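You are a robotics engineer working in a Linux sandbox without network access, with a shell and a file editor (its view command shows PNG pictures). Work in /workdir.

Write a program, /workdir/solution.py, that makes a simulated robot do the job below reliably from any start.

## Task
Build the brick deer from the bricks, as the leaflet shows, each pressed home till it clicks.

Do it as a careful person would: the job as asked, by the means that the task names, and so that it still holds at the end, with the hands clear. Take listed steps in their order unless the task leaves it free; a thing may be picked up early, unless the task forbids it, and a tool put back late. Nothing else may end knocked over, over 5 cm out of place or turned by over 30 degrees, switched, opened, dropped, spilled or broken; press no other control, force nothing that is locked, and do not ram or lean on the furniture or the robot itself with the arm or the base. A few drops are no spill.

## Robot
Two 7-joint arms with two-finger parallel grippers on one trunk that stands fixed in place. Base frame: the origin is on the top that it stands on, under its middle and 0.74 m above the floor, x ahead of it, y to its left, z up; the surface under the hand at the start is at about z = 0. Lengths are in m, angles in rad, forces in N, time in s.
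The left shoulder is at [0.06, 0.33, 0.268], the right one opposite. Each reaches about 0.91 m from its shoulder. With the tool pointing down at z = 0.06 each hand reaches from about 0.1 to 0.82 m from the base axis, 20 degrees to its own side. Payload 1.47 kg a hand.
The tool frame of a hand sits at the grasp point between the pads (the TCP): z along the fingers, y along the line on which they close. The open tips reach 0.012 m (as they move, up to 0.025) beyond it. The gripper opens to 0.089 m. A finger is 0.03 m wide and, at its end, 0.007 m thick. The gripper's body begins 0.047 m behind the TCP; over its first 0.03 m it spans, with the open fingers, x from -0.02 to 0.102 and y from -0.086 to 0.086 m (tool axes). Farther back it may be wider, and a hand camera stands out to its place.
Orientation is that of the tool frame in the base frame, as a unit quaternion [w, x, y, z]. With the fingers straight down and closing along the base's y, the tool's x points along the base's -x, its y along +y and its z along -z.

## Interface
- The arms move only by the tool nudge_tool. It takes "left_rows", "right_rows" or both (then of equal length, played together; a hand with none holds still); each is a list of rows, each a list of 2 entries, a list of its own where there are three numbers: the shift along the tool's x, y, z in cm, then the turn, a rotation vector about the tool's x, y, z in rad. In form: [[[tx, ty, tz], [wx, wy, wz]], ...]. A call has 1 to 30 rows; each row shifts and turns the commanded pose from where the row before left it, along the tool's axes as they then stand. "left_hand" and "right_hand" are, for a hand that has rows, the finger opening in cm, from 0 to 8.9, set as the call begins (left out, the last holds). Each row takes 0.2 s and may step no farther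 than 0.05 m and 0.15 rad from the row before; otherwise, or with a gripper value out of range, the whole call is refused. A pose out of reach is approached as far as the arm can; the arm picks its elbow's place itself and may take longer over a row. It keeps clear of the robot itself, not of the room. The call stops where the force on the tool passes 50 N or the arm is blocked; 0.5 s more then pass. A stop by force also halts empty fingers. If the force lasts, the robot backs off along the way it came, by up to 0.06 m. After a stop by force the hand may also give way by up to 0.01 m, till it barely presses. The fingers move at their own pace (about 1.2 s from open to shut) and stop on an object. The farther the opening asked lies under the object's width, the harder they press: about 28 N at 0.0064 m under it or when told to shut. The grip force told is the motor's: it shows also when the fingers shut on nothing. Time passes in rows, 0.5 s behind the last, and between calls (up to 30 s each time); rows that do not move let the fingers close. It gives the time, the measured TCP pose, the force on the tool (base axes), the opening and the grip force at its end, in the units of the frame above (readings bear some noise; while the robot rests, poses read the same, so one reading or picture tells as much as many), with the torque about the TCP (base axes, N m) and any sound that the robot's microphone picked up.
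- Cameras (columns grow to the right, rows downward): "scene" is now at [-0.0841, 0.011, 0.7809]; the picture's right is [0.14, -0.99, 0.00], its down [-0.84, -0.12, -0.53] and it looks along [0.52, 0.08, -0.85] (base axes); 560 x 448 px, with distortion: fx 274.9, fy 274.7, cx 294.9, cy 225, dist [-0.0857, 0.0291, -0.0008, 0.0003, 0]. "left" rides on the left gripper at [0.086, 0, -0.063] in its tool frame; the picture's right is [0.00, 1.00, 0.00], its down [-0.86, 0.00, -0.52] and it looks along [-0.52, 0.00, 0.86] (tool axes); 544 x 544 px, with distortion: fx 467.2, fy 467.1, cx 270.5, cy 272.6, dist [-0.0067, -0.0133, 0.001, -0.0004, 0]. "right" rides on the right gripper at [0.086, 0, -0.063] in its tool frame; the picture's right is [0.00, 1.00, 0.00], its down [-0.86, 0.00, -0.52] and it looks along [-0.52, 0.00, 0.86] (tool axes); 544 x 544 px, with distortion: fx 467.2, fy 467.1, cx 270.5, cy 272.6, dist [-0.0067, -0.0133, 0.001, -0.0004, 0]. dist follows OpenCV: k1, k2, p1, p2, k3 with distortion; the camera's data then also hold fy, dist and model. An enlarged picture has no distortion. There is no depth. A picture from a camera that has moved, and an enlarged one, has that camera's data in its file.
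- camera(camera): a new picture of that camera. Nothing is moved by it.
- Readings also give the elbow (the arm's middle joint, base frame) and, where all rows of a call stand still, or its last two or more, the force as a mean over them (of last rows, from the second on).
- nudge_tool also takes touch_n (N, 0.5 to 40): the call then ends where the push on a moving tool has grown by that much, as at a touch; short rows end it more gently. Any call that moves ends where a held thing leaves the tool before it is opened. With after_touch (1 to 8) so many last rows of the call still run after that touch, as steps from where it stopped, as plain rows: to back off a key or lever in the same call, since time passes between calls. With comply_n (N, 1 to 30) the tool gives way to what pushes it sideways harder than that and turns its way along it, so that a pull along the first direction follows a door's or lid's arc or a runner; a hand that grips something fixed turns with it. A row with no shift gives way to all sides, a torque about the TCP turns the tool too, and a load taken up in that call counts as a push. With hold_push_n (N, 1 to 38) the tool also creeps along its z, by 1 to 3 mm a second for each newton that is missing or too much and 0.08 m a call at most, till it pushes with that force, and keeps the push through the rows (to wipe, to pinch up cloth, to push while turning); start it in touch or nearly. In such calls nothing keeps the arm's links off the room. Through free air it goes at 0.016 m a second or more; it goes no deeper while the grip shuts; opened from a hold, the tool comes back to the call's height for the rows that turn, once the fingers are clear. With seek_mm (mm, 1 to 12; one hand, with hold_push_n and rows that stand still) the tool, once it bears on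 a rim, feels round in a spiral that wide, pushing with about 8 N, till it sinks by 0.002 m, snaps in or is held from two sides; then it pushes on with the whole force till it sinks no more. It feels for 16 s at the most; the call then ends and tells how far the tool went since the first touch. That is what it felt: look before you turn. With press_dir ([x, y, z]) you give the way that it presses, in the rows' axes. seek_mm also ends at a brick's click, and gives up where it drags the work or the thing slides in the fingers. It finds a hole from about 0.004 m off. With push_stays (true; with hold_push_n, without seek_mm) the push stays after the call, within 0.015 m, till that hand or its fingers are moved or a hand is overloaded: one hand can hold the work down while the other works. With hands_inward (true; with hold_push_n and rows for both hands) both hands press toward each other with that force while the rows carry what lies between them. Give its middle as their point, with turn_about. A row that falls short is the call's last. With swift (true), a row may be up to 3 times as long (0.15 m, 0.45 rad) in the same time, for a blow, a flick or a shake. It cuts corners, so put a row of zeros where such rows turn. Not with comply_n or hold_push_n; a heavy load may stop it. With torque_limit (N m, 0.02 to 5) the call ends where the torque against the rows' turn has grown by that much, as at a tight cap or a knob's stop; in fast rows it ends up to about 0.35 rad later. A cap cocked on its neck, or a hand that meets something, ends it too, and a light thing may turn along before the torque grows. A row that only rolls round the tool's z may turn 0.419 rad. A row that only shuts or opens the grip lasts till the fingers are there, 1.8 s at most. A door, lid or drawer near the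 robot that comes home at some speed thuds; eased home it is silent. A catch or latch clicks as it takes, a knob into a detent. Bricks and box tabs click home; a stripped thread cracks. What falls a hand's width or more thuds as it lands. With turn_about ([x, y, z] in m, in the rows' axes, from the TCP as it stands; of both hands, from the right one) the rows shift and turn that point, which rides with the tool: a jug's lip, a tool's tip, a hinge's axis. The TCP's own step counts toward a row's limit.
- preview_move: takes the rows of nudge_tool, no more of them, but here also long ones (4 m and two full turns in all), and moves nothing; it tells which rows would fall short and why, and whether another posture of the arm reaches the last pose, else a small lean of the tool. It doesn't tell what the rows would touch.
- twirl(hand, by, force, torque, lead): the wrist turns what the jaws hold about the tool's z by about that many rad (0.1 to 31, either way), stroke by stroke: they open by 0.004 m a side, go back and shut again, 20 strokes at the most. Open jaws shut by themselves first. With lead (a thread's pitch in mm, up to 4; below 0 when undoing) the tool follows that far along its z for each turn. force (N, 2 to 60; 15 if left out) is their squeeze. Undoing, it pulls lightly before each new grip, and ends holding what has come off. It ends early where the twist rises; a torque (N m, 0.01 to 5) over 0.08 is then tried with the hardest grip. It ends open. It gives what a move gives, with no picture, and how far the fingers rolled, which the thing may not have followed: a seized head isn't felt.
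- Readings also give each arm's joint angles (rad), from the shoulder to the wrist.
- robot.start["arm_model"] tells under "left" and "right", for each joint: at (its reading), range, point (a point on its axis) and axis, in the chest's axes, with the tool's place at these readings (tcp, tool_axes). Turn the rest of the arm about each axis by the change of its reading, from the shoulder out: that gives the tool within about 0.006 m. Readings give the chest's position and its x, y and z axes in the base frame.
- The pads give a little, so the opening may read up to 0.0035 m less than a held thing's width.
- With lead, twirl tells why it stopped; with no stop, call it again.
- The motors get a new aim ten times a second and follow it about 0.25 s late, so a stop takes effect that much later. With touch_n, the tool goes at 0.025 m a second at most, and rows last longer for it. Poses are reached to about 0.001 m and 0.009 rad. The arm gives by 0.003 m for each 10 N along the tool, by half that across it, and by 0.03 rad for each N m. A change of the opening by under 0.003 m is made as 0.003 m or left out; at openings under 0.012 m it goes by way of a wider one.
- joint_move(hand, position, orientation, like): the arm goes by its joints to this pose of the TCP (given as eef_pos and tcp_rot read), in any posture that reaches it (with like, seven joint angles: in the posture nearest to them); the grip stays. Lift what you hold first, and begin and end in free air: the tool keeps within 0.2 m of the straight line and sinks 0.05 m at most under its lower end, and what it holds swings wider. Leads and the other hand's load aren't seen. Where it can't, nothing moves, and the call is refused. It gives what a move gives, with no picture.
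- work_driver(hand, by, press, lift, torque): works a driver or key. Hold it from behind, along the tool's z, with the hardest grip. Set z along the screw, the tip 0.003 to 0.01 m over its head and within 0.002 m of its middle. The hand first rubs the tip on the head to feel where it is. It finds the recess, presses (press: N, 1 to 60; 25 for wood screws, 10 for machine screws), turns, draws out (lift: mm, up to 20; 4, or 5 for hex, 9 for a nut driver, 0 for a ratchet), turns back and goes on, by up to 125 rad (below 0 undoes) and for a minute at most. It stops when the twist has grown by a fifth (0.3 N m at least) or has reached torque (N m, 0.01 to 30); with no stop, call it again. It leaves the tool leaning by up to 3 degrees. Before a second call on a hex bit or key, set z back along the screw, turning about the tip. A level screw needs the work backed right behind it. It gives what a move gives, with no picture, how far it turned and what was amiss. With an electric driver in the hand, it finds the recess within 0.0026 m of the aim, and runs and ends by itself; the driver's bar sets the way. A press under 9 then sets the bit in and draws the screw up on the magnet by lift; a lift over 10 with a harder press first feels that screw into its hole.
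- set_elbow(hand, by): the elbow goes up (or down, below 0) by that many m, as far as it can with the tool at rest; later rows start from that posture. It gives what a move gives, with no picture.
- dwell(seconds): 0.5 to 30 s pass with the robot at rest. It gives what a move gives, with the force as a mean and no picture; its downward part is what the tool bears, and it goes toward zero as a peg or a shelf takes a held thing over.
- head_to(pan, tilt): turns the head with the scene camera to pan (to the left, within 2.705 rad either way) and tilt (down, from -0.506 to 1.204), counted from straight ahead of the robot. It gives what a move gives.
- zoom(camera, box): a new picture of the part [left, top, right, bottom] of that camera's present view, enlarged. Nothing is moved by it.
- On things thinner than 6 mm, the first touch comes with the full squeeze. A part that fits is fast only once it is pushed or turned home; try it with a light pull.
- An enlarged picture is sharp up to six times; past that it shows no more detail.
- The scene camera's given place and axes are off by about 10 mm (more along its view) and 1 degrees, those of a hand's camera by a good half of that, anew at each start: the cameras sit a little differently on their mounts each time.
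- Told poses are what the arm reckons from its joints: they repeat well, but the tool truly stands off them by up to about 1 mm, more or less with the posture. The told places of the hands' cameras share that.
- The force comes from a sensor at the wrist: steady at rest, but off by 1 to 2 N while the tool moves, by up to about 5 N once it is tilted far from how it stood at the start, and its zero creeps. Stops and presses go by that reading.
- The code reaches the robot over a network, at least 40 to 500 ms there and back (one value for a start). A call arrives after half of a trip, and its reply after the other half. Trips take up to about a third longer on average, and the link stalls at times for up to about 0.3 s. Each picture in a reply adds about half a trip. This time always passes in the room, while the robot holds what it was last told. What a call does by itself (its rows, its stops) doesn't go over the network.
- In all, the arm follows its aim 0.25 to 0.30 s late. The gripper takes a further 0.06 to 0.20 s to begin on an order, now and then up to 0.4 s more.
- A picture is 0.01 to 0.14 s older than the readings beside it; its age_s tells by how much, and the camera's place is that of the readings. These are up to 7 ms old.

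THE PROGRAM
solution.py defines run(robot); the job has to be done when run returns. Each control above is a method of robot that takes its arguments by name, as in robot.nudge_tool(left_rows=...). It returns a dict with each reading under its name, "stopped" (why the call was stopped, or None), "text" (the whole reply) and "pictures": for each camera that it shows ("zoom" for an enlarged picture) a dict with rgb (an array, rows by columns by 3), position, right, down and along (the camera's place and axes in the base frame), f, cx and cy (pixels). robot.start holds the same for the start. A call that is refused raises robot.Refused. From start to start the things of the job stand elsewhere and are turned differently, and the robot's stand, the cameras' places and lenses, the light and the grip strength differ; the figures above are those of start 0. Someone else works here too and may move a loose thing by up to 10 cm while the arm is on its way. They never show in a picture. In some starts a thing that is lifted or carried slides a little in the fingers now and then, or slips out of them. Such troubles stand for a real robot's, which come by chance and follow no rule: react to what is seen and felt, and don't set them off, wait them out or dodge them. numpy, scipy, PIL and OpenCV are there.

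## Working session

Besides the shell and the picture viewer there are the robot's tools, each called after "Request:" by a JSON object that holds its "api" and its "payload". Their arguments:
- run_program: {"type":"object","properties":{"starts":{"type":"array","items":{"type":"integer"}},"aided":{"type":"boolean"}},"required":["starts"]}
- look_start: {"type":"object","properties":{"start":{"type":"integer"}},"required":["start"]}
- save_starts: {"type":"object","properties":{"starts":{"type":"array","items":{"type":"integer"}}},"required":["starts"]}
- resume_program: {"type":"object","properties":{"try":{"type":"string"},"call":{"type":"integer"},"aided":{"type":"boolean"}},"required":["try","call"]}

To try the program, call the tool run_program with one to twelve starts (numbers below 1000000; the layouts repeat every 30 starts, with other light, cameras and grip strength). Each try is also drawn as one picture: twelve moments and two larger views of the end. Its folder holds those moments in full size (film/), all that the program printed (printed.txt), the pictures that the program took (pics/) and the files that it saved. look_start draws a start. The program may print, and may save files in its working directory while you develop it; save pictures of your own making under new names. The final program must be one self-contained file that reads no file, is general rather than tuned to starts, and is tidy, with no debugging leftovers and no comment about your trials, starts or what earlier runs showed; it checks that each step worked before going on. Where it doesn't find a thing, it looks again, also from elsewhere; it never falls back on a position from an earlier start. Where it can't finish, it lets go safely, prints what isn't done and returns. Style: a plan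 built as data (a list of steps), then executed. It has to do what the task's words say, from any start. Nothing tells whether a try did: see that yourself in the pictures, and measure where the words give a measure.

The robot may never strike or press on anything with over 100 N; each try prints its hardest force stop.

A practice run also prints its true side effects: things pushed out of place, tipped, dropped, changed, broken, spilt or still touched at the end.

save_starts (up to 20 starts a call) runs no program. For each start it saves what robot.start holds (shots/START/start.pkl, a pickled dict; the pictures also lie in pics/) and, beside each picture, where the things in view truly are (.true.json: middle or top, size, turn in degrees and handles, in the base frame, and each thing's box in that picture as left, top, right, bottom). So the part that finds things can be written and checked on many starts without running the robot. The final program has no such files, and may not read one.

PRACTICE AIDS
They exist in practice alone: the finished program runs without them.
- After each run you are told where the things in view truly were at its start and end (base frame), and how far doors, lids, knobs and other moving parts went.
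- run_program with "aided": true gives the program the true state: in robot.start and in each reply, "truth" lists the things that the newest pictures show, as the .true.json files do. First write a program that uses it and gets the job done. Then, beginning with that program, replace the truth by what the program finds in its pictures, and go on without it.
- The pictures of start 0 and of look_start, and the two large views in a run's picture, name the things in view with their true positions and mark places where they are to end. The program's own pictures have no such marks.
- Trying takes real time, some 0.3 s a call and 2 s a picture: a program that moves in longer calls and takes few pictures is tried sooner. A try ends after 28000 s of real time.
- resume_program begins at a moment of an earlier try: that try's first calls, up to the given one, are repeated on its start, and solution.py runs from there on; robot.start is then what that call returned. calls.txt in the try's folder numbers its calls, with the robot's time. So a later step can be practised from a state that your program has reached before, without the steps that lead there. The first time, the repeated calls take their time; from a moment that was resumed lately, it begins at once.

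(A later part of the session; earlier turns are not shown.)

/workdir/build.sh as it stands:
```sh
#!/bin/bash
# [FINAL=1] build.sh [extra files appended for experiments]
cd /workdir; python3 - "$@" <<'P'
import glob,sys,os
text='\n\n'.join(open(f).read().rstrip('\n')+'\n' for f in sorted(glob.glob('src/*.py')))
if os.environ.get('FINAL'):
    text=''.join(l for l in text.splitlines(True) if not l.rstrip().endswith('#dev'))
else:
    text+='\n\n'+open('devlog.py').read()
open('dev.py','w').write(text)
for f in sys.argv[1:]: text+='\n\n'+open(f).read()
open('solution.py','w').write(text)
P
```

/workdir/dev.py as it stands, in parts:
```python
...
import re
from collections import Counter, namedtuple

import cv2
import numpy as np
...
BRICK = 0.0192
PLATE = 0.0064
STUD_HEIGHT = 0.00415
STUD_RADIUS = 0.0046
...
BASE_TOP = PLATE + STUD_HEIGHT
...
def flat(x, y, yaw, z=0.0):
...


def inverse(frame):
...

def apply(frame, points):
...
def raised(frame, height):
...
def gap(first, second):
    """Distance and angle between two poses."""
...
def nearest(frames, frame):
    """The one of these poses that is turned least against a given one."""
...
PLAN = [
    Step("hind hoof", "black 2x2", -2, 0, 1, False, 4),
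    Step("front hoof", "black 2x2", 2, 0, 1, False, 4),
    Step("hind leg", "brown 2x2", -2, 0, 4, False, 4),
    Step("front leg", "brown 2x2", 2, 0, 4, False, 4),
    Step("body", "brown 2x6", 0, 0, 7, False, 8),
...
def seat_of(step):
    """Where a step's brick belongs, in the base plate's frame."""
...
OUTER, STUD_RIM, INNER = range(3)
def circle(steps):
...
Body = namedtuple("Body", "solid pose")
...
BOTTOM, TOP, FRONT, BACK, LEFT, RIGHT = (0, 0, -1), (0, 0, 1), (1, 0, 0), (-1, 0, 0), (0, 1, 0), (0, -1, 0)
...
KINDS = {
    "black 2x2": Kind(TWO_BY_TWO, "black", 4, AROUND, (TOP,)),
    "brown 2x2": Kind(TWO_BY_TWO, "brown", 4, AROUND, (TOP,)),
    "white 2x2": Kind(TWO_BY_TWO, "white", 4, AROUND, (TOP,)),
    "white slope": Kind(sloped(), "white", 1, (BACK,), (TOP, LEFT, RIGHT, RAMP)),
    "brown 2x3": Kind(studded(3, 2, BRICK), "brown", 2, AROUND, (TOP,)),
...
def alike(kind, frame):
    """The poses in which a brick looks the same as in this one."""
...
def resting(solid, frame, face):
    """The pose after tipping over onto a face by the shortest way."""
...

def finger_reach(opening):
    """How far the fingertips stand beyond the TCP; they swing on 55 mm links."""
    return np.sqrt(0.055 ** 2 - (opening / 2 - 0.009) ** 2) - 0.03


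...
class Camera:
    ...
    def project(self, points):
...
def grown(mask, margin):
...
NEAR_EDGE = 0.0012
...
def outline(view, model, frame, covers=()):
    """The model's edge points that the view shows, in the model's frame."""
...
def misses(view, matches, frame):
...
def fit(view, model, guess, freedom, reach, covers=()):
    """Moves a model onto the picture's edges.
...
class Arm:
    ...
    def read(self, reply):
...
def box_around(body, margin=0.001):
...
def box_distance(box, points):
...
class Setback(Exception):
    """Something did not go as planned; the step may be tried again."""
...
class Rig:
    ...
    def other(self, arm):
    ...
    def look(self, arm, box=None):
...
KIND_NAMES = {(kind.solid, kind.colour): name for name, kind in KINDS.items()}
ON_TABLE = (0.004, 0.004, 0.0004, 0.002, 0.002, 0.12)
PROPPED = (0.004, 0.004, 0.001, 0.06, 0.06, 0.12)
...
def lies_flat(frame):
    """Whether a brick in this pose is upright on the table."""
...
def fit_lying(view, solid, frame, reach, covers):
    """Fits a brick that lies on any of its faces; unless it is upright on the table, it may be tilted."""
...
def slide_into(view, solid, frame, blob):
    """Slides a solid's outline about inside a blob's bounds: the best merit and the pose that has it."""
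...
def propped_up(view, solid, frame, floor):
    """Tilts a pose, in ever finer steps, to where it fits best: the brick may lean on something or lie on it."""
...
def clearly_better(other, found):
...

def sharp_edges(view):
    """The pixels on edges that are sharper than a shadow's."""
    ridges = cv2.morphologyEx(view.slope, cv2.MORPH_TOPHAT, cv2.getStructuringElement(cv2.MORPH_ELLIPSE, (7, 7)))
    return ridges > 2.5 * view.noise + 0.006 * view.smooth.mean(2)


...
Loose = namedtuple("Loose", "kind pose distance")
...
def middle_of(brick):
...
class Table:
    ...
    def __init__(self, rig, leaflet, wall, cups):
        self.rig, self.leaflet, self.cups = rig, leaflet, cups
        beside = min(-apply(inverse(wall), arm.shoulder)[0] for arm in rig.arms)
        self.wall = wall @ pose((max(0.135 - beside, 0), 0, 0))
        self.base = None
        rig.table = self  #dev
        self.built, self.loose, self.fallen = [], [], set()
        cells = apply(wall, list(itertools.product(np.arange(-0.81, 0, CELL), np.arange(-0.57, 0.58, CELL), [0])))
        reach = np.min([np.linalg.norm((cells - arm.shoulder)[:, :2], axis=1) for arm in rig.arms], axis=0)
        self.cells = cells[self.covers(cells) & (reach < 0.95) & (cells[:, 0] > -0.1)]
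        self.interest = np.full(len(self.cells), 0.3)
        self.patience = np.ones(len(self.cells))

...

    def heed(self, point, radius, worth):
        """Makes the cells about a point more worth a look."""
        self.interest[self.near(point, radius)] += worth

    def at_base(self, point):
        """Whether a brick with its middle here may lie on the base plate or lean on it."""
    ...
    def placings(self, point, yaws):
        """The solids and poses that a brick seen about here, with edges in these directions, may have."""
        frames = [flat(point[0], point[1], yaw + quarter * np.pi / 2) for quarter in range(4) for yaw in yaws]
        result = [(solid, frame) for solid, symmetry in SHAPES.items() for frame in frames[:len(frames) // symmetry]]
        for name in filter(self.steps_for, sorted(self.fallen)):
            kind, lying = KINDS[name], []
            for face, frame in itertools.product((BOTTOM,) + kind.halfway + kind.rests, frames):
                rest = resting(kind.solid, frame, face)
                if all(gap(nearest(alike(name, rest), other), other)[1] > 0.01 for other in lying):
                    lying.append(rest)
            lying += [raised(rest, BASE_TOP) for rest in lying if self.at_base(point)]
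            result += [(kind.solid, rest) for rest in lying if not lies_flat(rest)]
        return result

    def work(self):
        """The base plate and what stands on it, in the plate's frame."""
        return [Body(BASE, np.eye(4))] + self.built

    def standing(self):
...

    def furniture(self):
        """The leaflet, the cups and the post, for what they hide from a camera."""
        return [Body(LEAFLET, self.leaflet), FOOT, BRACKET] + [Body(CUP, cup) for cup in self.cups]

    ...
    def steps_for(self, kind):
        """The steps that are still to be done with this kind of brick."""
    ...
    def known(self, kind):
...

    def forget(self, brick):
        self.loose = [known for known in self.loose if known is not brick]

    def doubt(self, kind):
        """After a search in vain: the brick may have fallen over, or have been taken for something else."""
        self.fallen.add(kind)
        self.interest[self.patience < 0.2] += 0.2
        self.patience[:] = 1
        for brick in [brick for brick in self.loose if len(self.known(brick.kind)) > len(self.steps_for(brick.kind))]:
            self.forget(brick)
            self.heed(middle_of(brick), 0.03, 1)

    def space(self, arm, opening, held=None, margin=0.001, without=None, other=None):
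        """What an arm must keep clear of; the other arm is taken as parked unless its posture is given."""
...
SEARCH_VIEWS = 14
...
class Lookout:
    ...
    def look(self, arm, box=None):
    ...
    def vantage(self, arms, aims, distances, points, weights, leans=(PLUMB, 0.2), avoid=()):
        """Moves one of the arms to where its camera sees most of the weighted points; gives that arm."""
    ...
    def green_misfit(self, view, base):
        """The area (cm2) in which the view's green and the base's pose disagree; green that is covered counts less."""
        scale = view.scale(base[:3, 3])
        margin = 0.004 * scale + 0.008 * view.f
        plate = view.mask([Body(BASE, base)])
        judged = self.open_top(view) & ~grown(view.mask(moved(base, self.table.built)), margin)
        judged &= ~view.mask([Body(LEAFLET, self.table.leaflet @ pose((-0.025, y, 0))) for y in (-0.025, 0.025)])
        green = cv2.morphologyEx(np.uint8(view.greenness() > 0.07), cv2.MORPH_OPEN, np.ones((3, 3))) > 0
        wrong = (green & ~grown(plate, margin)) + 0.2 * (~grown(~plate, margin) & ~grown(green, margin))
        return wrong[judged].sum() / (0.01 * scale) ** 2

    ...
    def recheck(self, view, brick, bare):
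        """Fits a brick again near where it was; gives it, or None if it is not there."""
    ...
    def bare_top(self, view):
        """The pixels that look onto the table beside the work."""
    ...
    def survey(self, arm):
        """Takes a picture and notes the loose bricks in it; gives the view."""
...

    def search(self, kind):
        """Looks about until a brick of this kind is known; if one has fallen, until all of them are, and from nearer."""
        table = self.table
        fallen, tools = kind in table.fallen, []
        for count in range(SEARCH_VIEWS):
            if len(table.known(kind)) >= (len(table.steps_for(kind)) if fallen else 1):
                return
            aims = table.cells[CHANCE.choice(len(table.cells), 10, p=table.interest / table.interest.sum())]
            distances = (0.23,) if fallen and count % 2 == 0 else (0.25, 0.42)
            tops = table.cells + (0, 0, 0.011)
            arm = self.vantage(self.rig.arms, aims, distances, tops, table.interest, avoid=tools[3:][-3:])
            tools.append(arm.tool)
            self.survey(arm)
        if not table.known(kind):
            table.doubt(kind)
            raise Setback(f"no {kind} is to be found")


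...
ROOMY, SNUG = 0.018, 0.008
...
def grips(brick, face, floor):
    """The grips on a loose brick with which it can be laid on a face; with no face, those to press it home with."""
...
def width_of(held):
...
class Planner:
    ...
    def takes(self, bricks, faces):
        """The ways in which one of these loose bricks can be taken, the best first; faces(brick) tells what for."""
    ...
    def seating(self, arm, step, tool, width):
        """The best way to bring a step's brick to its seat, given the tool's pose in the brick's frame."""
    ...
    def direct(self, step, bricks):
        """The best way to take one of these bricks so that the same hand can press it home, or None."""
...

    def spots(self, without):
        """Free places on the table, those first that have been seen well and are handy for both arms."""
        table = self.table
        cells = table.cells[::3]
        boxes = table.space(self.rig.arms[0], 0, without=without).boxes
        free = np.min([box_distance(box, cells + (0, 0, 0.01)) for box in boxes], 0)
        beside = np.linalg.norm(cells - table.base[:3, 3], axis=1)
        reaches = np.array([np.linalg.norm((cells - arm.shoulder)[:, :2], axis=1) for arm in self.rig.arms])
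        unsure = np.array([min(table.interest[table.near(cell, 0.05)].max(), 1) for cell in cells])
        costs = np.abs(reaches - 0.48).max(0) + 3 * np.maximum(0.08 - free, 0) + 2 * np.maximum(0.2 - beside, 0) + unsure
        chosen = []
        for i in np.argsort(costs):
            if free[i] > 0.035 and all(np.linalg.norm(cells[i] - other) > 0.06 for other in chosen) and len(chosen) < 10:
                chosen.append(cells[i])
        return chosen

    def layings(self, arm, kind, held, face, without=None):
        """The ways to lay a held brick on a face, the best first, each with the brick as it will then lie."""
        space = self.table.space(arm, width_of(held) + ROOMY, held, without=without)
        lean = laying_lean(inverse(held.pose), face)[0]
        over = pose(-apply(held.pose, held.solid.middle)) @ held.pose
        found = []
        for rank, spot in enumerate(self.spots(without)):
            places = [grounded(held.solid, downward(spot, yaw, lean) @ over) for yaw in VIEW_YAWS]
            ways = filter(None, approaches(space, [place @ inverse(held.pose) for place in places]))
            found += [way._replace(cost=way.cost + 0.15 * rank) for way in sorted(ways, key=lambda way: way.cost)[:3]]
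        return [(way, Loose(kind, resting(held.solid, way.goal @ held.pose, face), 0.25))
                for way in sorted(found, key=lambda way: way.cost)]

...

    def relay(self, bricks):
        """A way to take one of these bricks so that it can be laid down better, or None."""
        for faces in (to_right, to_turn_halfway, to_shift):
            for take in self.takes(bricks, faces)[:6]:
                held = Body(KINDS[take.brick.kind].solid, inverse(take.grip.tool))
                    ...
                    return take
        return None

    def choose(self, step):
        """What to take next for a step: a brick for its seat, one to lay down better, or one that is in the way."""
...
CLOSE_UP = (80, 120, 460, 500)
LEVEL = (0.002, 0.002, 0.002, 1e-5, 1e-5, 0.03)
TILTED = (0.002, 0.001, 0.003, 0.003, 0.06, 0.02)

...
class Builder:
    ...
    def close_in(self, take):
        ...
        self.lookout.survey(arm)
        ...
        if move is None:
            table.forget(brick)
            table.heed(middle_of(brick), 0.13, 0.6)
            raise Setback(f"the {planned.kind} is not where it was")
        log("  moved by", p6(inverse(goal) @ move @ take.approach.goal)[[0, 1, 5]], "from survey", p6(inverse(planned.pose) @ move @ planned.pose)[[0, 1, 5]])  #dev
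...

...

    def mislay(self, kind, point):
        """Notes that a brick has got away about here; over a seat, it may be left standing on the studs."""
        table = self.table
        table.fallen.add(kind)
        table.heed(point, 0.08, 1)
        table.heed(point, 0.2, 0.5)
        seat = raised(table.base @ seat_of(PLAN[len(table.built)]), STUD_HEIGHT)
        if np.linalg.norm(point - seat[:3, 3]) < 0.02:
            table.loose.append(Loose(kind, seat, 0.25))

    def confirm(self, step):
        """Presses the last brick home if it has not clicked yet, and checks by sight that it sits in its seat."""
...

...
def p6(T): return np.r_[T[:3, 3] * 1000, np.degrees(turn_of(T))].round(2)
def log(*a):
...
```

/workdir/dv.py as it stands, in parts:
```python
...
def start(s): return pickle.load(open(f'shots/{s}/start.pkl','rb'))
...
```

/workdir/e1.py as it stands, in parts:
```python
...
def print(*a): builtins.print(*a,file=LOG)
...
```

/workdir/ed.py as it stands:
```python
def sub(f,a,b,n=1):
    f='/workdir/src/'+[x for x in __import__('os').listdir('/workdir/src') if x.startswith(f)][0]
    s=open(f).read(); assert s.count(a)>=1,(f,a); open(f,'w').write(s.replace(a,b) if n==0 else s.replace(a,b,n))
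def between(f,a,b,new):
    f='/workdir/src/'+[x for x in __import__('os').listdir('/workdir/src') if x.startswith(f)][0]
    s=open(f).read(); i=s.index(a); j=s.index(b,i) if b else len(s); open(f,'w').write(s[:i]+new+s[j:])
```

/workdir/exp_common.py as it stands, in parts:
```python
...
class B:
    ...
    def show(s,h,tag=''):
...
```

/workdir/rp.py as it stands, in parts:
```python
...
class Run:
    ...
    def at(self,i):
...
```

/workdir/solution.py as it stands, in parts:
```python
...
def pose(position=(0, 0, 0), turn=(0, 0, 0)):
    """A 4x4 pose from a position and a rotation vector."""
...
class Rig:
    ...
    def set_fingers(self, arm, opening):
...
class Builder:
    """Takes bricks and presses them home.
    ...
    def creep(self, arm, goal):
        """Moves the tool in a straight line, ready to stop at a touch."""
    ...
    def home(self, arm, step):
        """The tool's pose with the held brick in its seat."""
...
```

View /tmp/a.png

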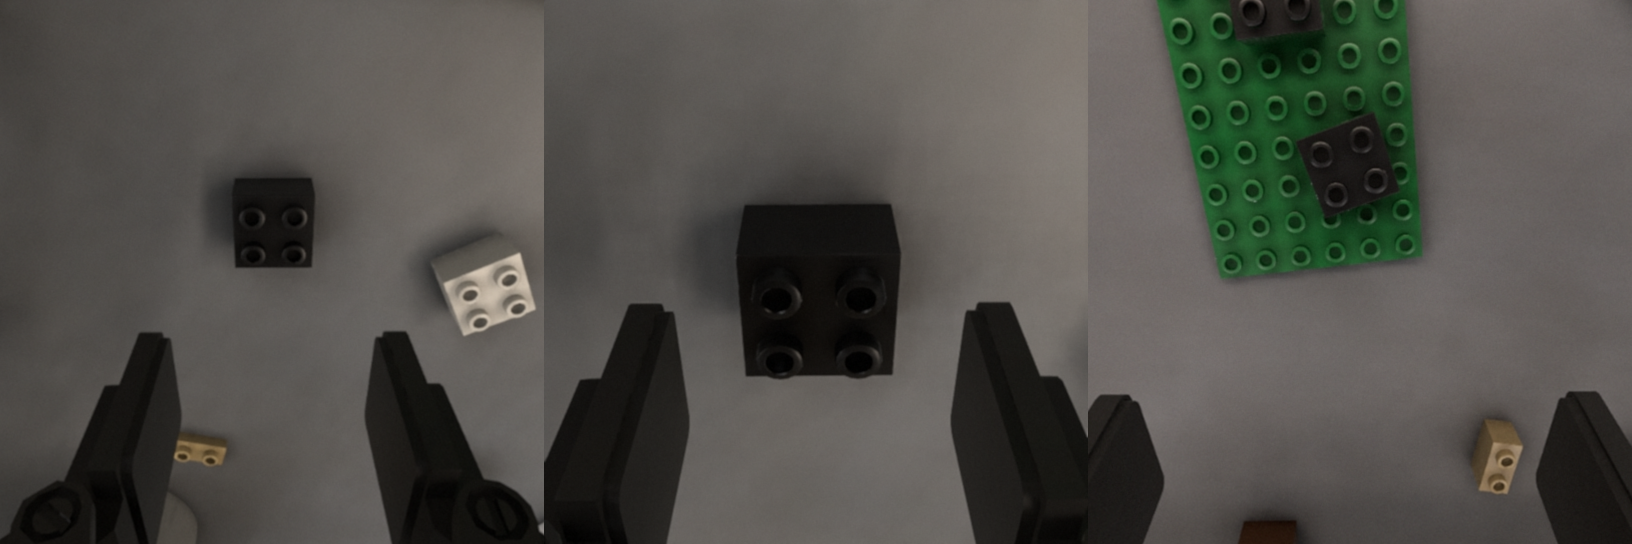

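```bash
cd /workdir; cat > t24.py <<'E'
from rp import *
import dev
r=Run('runs/029_start107')
rig,t,lo,b,arm,view=r.at(len(r.st)-1); lo.survey(arm)
br=[x for x in t.loose if x.kind.startswith('black')][0]
step=PLAN[1]; tk=b.planner.takes([br],to_right)[0]
tool=grips(Loose(br.kind,flat(0.3,0.1,0),0.2),None,0)[0].tool
print('seating with the fallen brick in the model:',[b.planner.seating(a,step,tool,0.0315) is not None for a in rig.arms])
keep=t.loose; t.forget(br)
print('without it:',[b.planner.seating(a,step,tool,0.0315) is not None for a in rig.arms]); t.loose=keep
print('choose',b.planner.choose(step).grip.face)
E
python3 t24.py 2>&1 | tail -4 | cut -c1-200; grep -h "LOST" runs/02[3689]*/log.txt | wc -l; cat dv.py
```

```text
                   ~~~~~~~~~~~~~~~~^^^^^^
  File "/workdir/dev.py", line 1897, in choose
    raise Setback(f"no hand can reach a {step.kind}")
dev.Setback: no hand can reach a black 2x2
31
import json,pickle,glob,sys,time
from dev import *
np.set_printoptions(precision=4,suppress=True,linewidth=170)
def load(f):
    c=json.load(open(f[:-4]+'.json')); c['rgb']=cv2.imread(f)[...,::-1].copy(); return c
def drawfit(img,view,ft,sc=1):
    uv=view.project(apply(ft.pose,ft.outline.points))
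    for (u,v),a in zip(uv,ft.agrees):
        cv2.circle(img,(int(((u+.5)*sc-.5)*16),int(((v+.5)*sc-.5)*16)),16,(0,255,255) if a>0.4 else (0,0,255),-1,cv2.LINE_AA,4)
def canvas(view,sc=1): return cv2.resize(view.rgb[...,::-1],None,fx=sc,fy=sc,interpolation=cv2.INTER_CUBIC)
def grid(ims,n,f='/tmp/a.png'):
    ims=list(ims)
    while len(ims)%n: ims.append(ims[0]*0)
    cv2.imwrite(f,np.vstack([np.hstack(ims[i:i+n]) for i in range(0,len(ims),n)]))
def p6(T): return np.r_[T[:3,3]*1000,np.degrees(turn_of(T))].round(2)
NAMES={'black two-by-two brick':'black 2x2','brown two-by-two brick':'brown 2x2','white two-by-two brick':'white 2x2','white two-by-two sloped brick':'white slope','brown two-by-three brick':'brown 2x3','brown two-by-six brick':'brown 2x6','brown two-by-four building plate':'brown 2x4 plate','beige one-by-two brick':'beige 1x2','beige one-by-four building plate':'beige 1x4 plate','green base plate':'base'}
def truth(s):
    th={}
    for k in [s]+[int(d.split('/')[1]) for d in glob.glob('shots/*') if int(d.split('/')[1])%30==s%30]:
      for f in glob.glob(f'shots/{k}/pics/*.true.json'):
        for t in json.load(open(f))['things']:
            if not any(n==t['name'] and np.hypot(c[0]-t['centre'][0],c[1]-t['centre'][1])<.025 for n,c in th): th[(t['name'],tuple(t['centre']))]=t
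    return [(NAMES.get(t['name'],t['name']),flat(t['centre'][0],t['centre'][1],np.radians(t['yaw']))) for t in th.values()]
def start(s): return pickle.load(open(f'shots/{s}/start.pkl','rb'))
def blocked_of(st,v,pad=0.018):
    balls=[head_post(st['head pan, tilt'][0])[1]]
    for n in ('left','right'):
        a=Arm(n,st); c,r=a.balls(a.joints[None],a.opening); balls.append(np.c_[c[0],r+pad])
    return v.ball_mask(np.vstack(balls))
def true_room(s):
    L=dict(truth(s))['leaflet']@flat(0,0,np.pi/2)
    yaw=np.round(yaw_of(L)/(np.pi/4))*np.pi/4
    return L,flat(L[0,3],L[1,3],yaw)@pose((0.12,0,0))
def rundata(d):
    s=int(d.split('start')[1]); st=start(s); fs=sorted(glob.glob(d+'/pics/*.png'))[3:]
    return s,st,fs
```

```bash
cd /workdir; python3 t24.py 2>/dev/null | head -2; cat > /tmp/e.py <<'E'
from ed import *
sub('10','''from collections import Counter, namedtuple
''','''from collections import Counter, namedtuple
from contextlib import contextmanager
''')
sub('60','''    def doubt(self, kind):''','''    @contextmanager
    def lacking(self, brick):
        """Takes a loose brick as gone, for planning what comes after it is picked up."""
        loose = self.loose
        self.forget(brick)
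        try:
            yield
        finally:
            self.loose = loose

    def mistrust(self, brick, radius):
        """Forgets a loose brick, to look for it anew about where it seemed to be."""
        self.forget(brick)
        self.heed(middle_of(brick), radius, 0.8)

    def doubt(self, kind):''')
sub('60','''            self.forget(brick)
            self.heed(middle_of(brick), 0.03, 1)
''','''            self.mistrust(brick, 0.03)
''')
sub('80','''            table.forget(brick)
            table.heed(middle_of(brick), 0.13, 0.6)
''','''            table.mistrust(brick, 0.13)
''')
sub('60','''    def mistrust(self, brick, radius):''','''    def mistrust(self, brick, radius, worth=1.0):''')
sub('60','''radius, 0.8)''','''radius, worth)''')
sub('80','''table.mistrust(brick, 0.13)''','''table.mistrust(brick, 0.13, 0.6)''')
sub('70','def spots(self, without):','def spots(self):')
sub('70','''        boxes = table.space(self.rig.arms[0], 0, without=without).boxes
''','''        boxes = table.space(self.rig.arms[0], 0).boxes
''')
sub('70','def layings(self, arm, kind, held, face, without=None):','def layings(self, arm, kind, held, face):')
sub('70','width_of(held) + ROOMY, held, without=without)','width_of(held) + ROOMY, held)')
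sub('70','self.spots(without)','self.spots()')
between('70','    def relay(self, bricks):',None,'''    def relay(self, bricks, useful):
        """A way to take one of these bricks so that it has useful layings, or None."""
        for faces in (to_right, to_turn_halfway, to_shift):
            for take in self.takes(bricks, faces)[:6]:
                held = Body(KINDS[take.brick.kind].solid, inverse(take.grip.tool))
                with self.table.lacking(take.brick):
                    if useful(self.layings(take.arm, take.brick.kind, held, take.grip.face)):
                        return take
        return None

    def choose(self, step):
        """What to take next for a step: a brick for its seat, one to lay down better, or one that is in the way."""
        table = self.table
        bricks = table.known(step.kind)
        bricks = [brick for brick in bricks if table.at_base(middle_of(brick)) and not lies_flat(brick.pose)] or bricks
        places = [middle_of(brick) for brick in bricks] + [(table.base @ seat_of(step))[:3, 3]]
        beside = [other for other in table.loose if table.steps_for(other.kind)
                  and any(0 < np.linalg.norm(middle_of(other) - place) < 0.09 for place in places)]
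        take = (self.direct(step, bricks) or self.relay(bricks, self.helpful) or self.relay(beside, self.helpful)
                or self.relay(bricks, bool))
        if take is None:
            for brick in bricks:
                table.mistrust(brick, 0.04)
            raise Setback(f"no hand can reach a {step.kind}")
        return take
''')
E
python3 - <<'E'
import sys; sys.path.insert(0,'/workdir'); exec(open('/tmp/e.py').read())
E
./build.sh; python3 t24.py 2>&1 | tail -3
```

```text
seating with the fallen brick in the model: [False, False]
without it: [True, True]
seating with the fallen brick in the model: [False, False]
without it: [True, True]
choose (0, 0, -1)
```

```bash
cd /workdir; cat > /tmp/e.py <<'E'
from ed import *
sub('20','''def finger_reach(opening):''','''def lying_poses(kind, point, yaw):
    """The poses in which a brick can lie on the table about a point, with edges in this direction."""
    faces, result = (BOTTOM,) + KINDS[kind].halfway + KINDS[kind].rests, []
    for face, quarter in itertools.product(faces, range(4)):
        rest = resting(KINDS[kind].solid, flat(point[0], point[1], yaw + quarter * np.pi / 2), face)
        if all(gap(nearest(alike(kind, rest), other), other)[1] > 0.01 for other in result):
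            result.append(rest)
    return result


def finger_reach(opening):''')
between('60','''        for name in filter(self.steps_for, sorted(self.fallen)):''','''    def work(self):''','''        for kind in filter(self.steps_for, sorted(self.fallen)):
            lying = [rest for yaw in yaws for rest in lying_poses(kind, point, yaw)]
            lying += [raised(rest, BASE_TOP) for rest in lying if self.at_base(point)]
            result += [(KINDS[kind].solid, rest) for rest in lying if not lies_flat(rest)]
        return result

''')
sub('60','''    def furniture(self):''','''    def ledges(self):
        """For each height at which built bricks have free studs, the tops of these studs."""
        tops = np.vstack([apply(body.pose, body.solid.studs) for body in self.work()]) + (0, 0, STUD_HEIGHT)
        free = np.all([box_distance(box_around(body, 0), tops + (0, 0, 0.001)) > 0 for body in self.work()], axis=0)
        levels = np.round(tops[:, 2] / PLATE) * free
        return [apply(self.base, tops[levels == level]) for level in np.unique(levels[levels > 2])]

    def furniture(self):''')
between('55','''def sharp_edges(view):''','''def sharp_edges(view):''','''def perch_guesses(view, table, kind):
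    """The likeliest poses, each with its floor, for a brick that lies on studs of the work that the view fails to show."""
    solid, guesses = KINDS[kind].solid, []
    work = fit(view, table.work(), table.base, LEVEL, 0.004)
    rims = apply(table.base, work.outline.points)
    for studs in table.ledges():
        own = (np.linalg.norm(rims - studs[:, None], axis=2) < STUD_RADIUS + 0.0003) & (work.outline.ranks == STUD_RIM)
        log("   ledge", round(studs[0, 2], 3), (own @ work.agrees / np.maximum(own.sum(1), 1)).round(2), own.sum(1))  #dev
        missing = studs[(own.sum(1) > 5) & (own @ work.agrees < 0.4 * own.sum(1))]
        if len(missing):
            about = missing[:, None] + (solid.size.max() / 2 + 0.012) * circle(8) + (0, 0, BRICK / 2)
            bounds, floor = view.project(about.reshape(-1, 3)), studs[0, 2]
            rests = [rest for yaw in np.arange(15) * np.pi / 30 for rest in lying_poses(kind, missing.mean(0), yaw)]
            guesses += [(*slide_into(view, solid, raised(rest, floor), bounds), floor) for rest in rests]
    return [guess[1:] for guess in sorted(guesses, key=lambda guess: -guess[0])[:5] if guess[0] > 0]


def find_perched(view, table, kind):
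    """The pose of a fallen brick of this kind that may have stayed on top of the work, or None."""
    solid, guesses = KINDS[kind].solid, perch_guesses(view, table, kind)
    if not guesses:
        return None
    tilted = [propped_up(view, solid, frame, floor - sunk) for frame, floor in guesses for sunk in (0, STUD_HEIGHT)]
    level, other = (max((fit_lying(view, solid, frame, NEAR_EDGE, table.standing()) for frame in frames), key=merit)
                    for frames in ([frame for frame, _ in guesses], tilted))
    log("   perched", p6(inverse(table.base) @ level.pose), round(level.support, 2), p6(inverse(table.base) @ other.pose), round(other.support, 2))  #dev
    return (other if clearly_better(other, level) else level).pose


''')
sub('80','''LEVEL = (0.002, 0.002, 0.002, 1e-5, 1e-5, 0.03)
''','')
sub('55','''ON_TABLE = (''','''LEVEL = (0.002, 0.002, 0.002, 1e-5, 1e-5, 0.03)
ON_TABLE = (''')
sub('65','''    def search(self, kind):''','''    def search_work(self, kind):
        """Looks from two sides whether a fallen brick has stayed on top of the work."""
        table, tools = self.table, []
        tops = np.vstack(table.ledges()) + (0, 0, 0.003)
        about = (tops[:, None] + (0.025 * circle(4) + (0, 0, BRICK))).reshape(-1, 3)
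        for _ in range(2):
            arm = self.vantage(self.rig.arms, [tops.mean(0)], (0.22, 0.28), np.vstack([tops, about]), 1.0, avoid=tools)
            tools.append(arm.tool)
            view = self.survey(arm)
            frame = find_perched(view, table, kind) if table.misses(kind) else None
            brick = None if frame is None else self.recheck(view, Loose(kind, frame, 0.25), self.bare_top(view))
            table.loose += [brick] * (brick is not None)
            if not table.misses(kind):
                return

    def search(self, kind):''')
sub('60','''    def forget(self, brick):''','''    def misses(self, kind):
        """Whether a brick of this kind has to be looked for; if one has fallen, all of them have to be known."""
        return len(self.known(kind)) < (len(self.steps_for(kind)) if kind in self.fallen else 1)

    def forget(self, brick):''')
between('65','''        """Looks about until a brick of this kind''','''            aims = table.cells''','''        """Looks about for bricks of this kind; for one that has fallen, on the work too, and from nearer."""
        table = self.table
        fallen, tools = kind in table.fallen, []
        for count in range(SEARCH_VIEWS):
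            if table.misses(kind) and fallen and table.built and count == (0 if table.over_work else SEARCH_VIEWS // 2):
                table.over_work = False
                self.search_work(kind)
            if not table.misses(kind):
                return
''')
sub('60','''        self.base = None
''','''        self.base, self.over_work = None, False
''')
between('80','''    def mislay(self, kind, point):''','''    def confirm(self''','''    def mislay(self, kind, point):
        """Notes that a brick has got away about here."""
        table = self.table
        table.fallen.add(kind)
        table.heed(point, 0.08, 1)
        table.heed(point, 0.2, 0.5)
        table.over_work = table.at_base(point)

''')
sub('65','''        wrong = (green & ~grown(plate, margin)) + 0.2 * (~grown(~plate, margin) & ~grown(green, margin))
''','''        covered = ~grown(~plate, margin) & ~grown(green, margin)
        wrong = (green & ~grown(plate, margin)) + (0.1 if self.table.fallen else 0.2) * covered
''')
E
python3 - <<'E'
import sys; sys.path.insert(0,'/workdir'); exec(open('/tmp/e.py').read())
E
./build.sh; grep -n "def misses\|misses(" dev.py | head; cat > t25.py <<'E'
from rp import *
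import dev, sys, time
# positives: last seated brick taken as unknown; negatives: next kind
def one(a):
    d,i=a; r=Run(d); rig,t,lo,b,arm,view=r.at(i); n=len(t.built); out=[]
    dev.log=lambda *a: out.append(' '.join(map(str,a))) if 'perched' in a[0] else 0
    view=lo.look(arm); res=[]
    for pos in (0,1):
        if pos: t.built.pop()
        if len(t.built) in (0,14): res.append('-'); continue
        step=PLAN[len(t.built)]; t.fallen={step.kind}; t0=time.time()
        f=find_perched(view,t,step.kind)
        br=None if f is None else lo.recheck(view,Loose(step.kind,f,.25),lo.bare_top(view))
        if br is None: res.append('none' if f is None else 'rej '+out[-1][10:])
        else:
            seat=t.base@seat_of(step); g=gap(nearest(alike(step.kind,br.pose),seat),seat); res.append(f'FOUND {g[0]*1000:.1f}mm {np.degrees(g[1]):.0f}deg')
        res[-1]+=f' {time.time()-t0:.0f}s'
    return d,n,res
from multiprocessing import Pool
jobs=[]
for d in sys.argv[1:]:
    r=Run(d); jobs+=[(d,i) for i in range(1,len(r.st)) if r.st[i]['built']>r.st[i-1]['built']]
with Pool(os.cpu_count()) as p:
    for d,n,res in p.imap(one,jobs): print(d[-8:],n,'| neg',re.sub(' +',' ',res[0])[:120],'| pos',re.sub(' +',' ',res[1])[:120])
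E
nproc; OMP_NUM_THREADS=1 timeout 550 python3 t25.py 029_start86 029_start115
```

```text
473:def misses(view, matches, frame):
510:            error = misses(view, matches, frame)
511:            nudged = [misses(view, matches, frame @ pose(step[:3], step[3:])) for step in 1e-5 * np.eye(6)]
517:    agrees = matches.weights * np.exp(-(misses(view, matches, frame) / (0.7 * finest)) ** 2)
1365:    def misses(self, kind):
1721:            frame = find_perched(view, table, kind) if table.misses(kind) else None
1724:            if not table.misses(kind):
1732:            if table.misses(kind) and fallen and table.built and count == (0 if table.over_work else SEARCH_VIEWS // 2):
1735:            if not table.misses(kind):
2
_start86 1 | neg none 0s | pos -
_start86 2 | neg none 0s | pos none 0s
_start86 3 | neg none 0s | pos FOUND 1.7mm 0deg 1s
_start86 4 | neg none 0s | pos FOUND 0.7mm 0deg 1s
_start86 5 | neg none 0s | pos FOUND 0.8mm 1deg 8s
_start86 6 | neg none 0s | pos FOUND 2.4mm 2deg 2s
_start86 7 | neg none 0s | pos FOUND 1.3mm 0deg 1s
_start86 8 | neg none 0s | pos FOUND 0.5mm 1deg 1s
_start86 9 | neg none 0s | pos FOUND 1.5mm 1deg 2s
_start86 10 | neg none 0s | pos FOUND 0.7mm 0deg 2s
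_start86 11 | neg rej [ -5.19 6.65 68.16 0.48 0.37 -88.6 ] 0.35 [ -8.61 6.39 70.06 -6.97 10.83 -89.43] 0.5 1s | pos FOUND 2.3mm 1deg 2s
_start86 12 | neg none 0s | pos FOUND 2.8mm 1deg 1s
_start86 13 | neg none 0s | pos FOUND 2.0mm 2deg 2s
_start86 14 | neg - | pos FOUND 2.9mm 1deg 3s
start115 1 | neg rej [ -21.42 -17.11 45.76 128.21 0.23 -126.11] 0.23 [ -20.51 -21.38 49.94 -112.88 -24.74 121.99] 0.29 1s | pos -
start115 2 | neg none 0s | pos none 0s
start115 3 | neg none 0s | pos FOUND 1.8mm 1deg 1s
start115 4 | neg none 0s | pos FOUND 2.3mm 0deg 1s
start115 5 | neg none 0s | pos FOUND 1.4mm 1deg 7s
start115 6 | neg none 0s | pos FOUND 2.4mm 1deg 2s
start115 7 | neg none 0s | pos FOUND 2.0mm 0deg 1s
start115 8 | neg none 0s | pos FOUND 0.6mm 1deg 1s
start115 9 | neg none 0s | pos FOUND 1.0mm 1deg 2s
start115 10 | neg none 0s | pos FOUND 1.4mm 0deg 2s
start115 11 | neg none 0s | pos FOUND 2.3mm 1deg 1s
start115 12 | neg rej [ 14.92 -27.95 162.2 178.7 -0.75 1.38] 0.3 [ 14.53 -28.61 164.94 -173.18 3.42 -10.41] 0.35 2s | pos FOUND 2.4mm 1deg 2s
start115 13 | neg none 0s | pos FOUND 3.1mm 2deg 3s
start115 14 | neg - | pos FOUND 2.7mm 2deg 4s
```

```bash
cd /workdir; sed -i 's/table\.misses(/table.wants(/g' src/65_lookout.py; sed -i 's/    def misses(self, kind):/    def wants(self, kind):/' src/60_table.py; cat > e_over.py <<'E'
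_line_up, _run = Builder.line_up, run
DONE, RNG = set(), []
def line_up(self, arm, step):
    n, rng, rig = len(self.table.built), RNG[0], self.rig
    if n in DONE or n == 0 or rng.random() < 0.45:
        DONE.add(n); return _line_up(self, arm, step)
    DONE.add(n)
    shift = np.r_[rng.normal(size=2) * rng.choice([0.002, 0.012]), rng.uniform(0.022, 0.085)]
    self.creep(arm, pose(shift) @ self.home(arm, step))
    rig.set_fingers(arm, arm.opening + 0.008); rig.set_fingers(arm, 0.0)
    log("DROP", step.name, shift, "shot", rig.shots)
    raise Setback("test drop")
Builder.line_up = line_up
def run(robot):
    RNG.append(np.random.default_rng(int(robot.start["pictures"]["scene"]["rgb"].sum())))
    _run(robot)
E
./build.sh e_over.py; python3 -c "import solution"; FINAL=1 ./build.sh; python3 unused.py solution.py; ./build.sh e_over.py
```

```text
arg to_right brick
def run
lines 2424 long []
```

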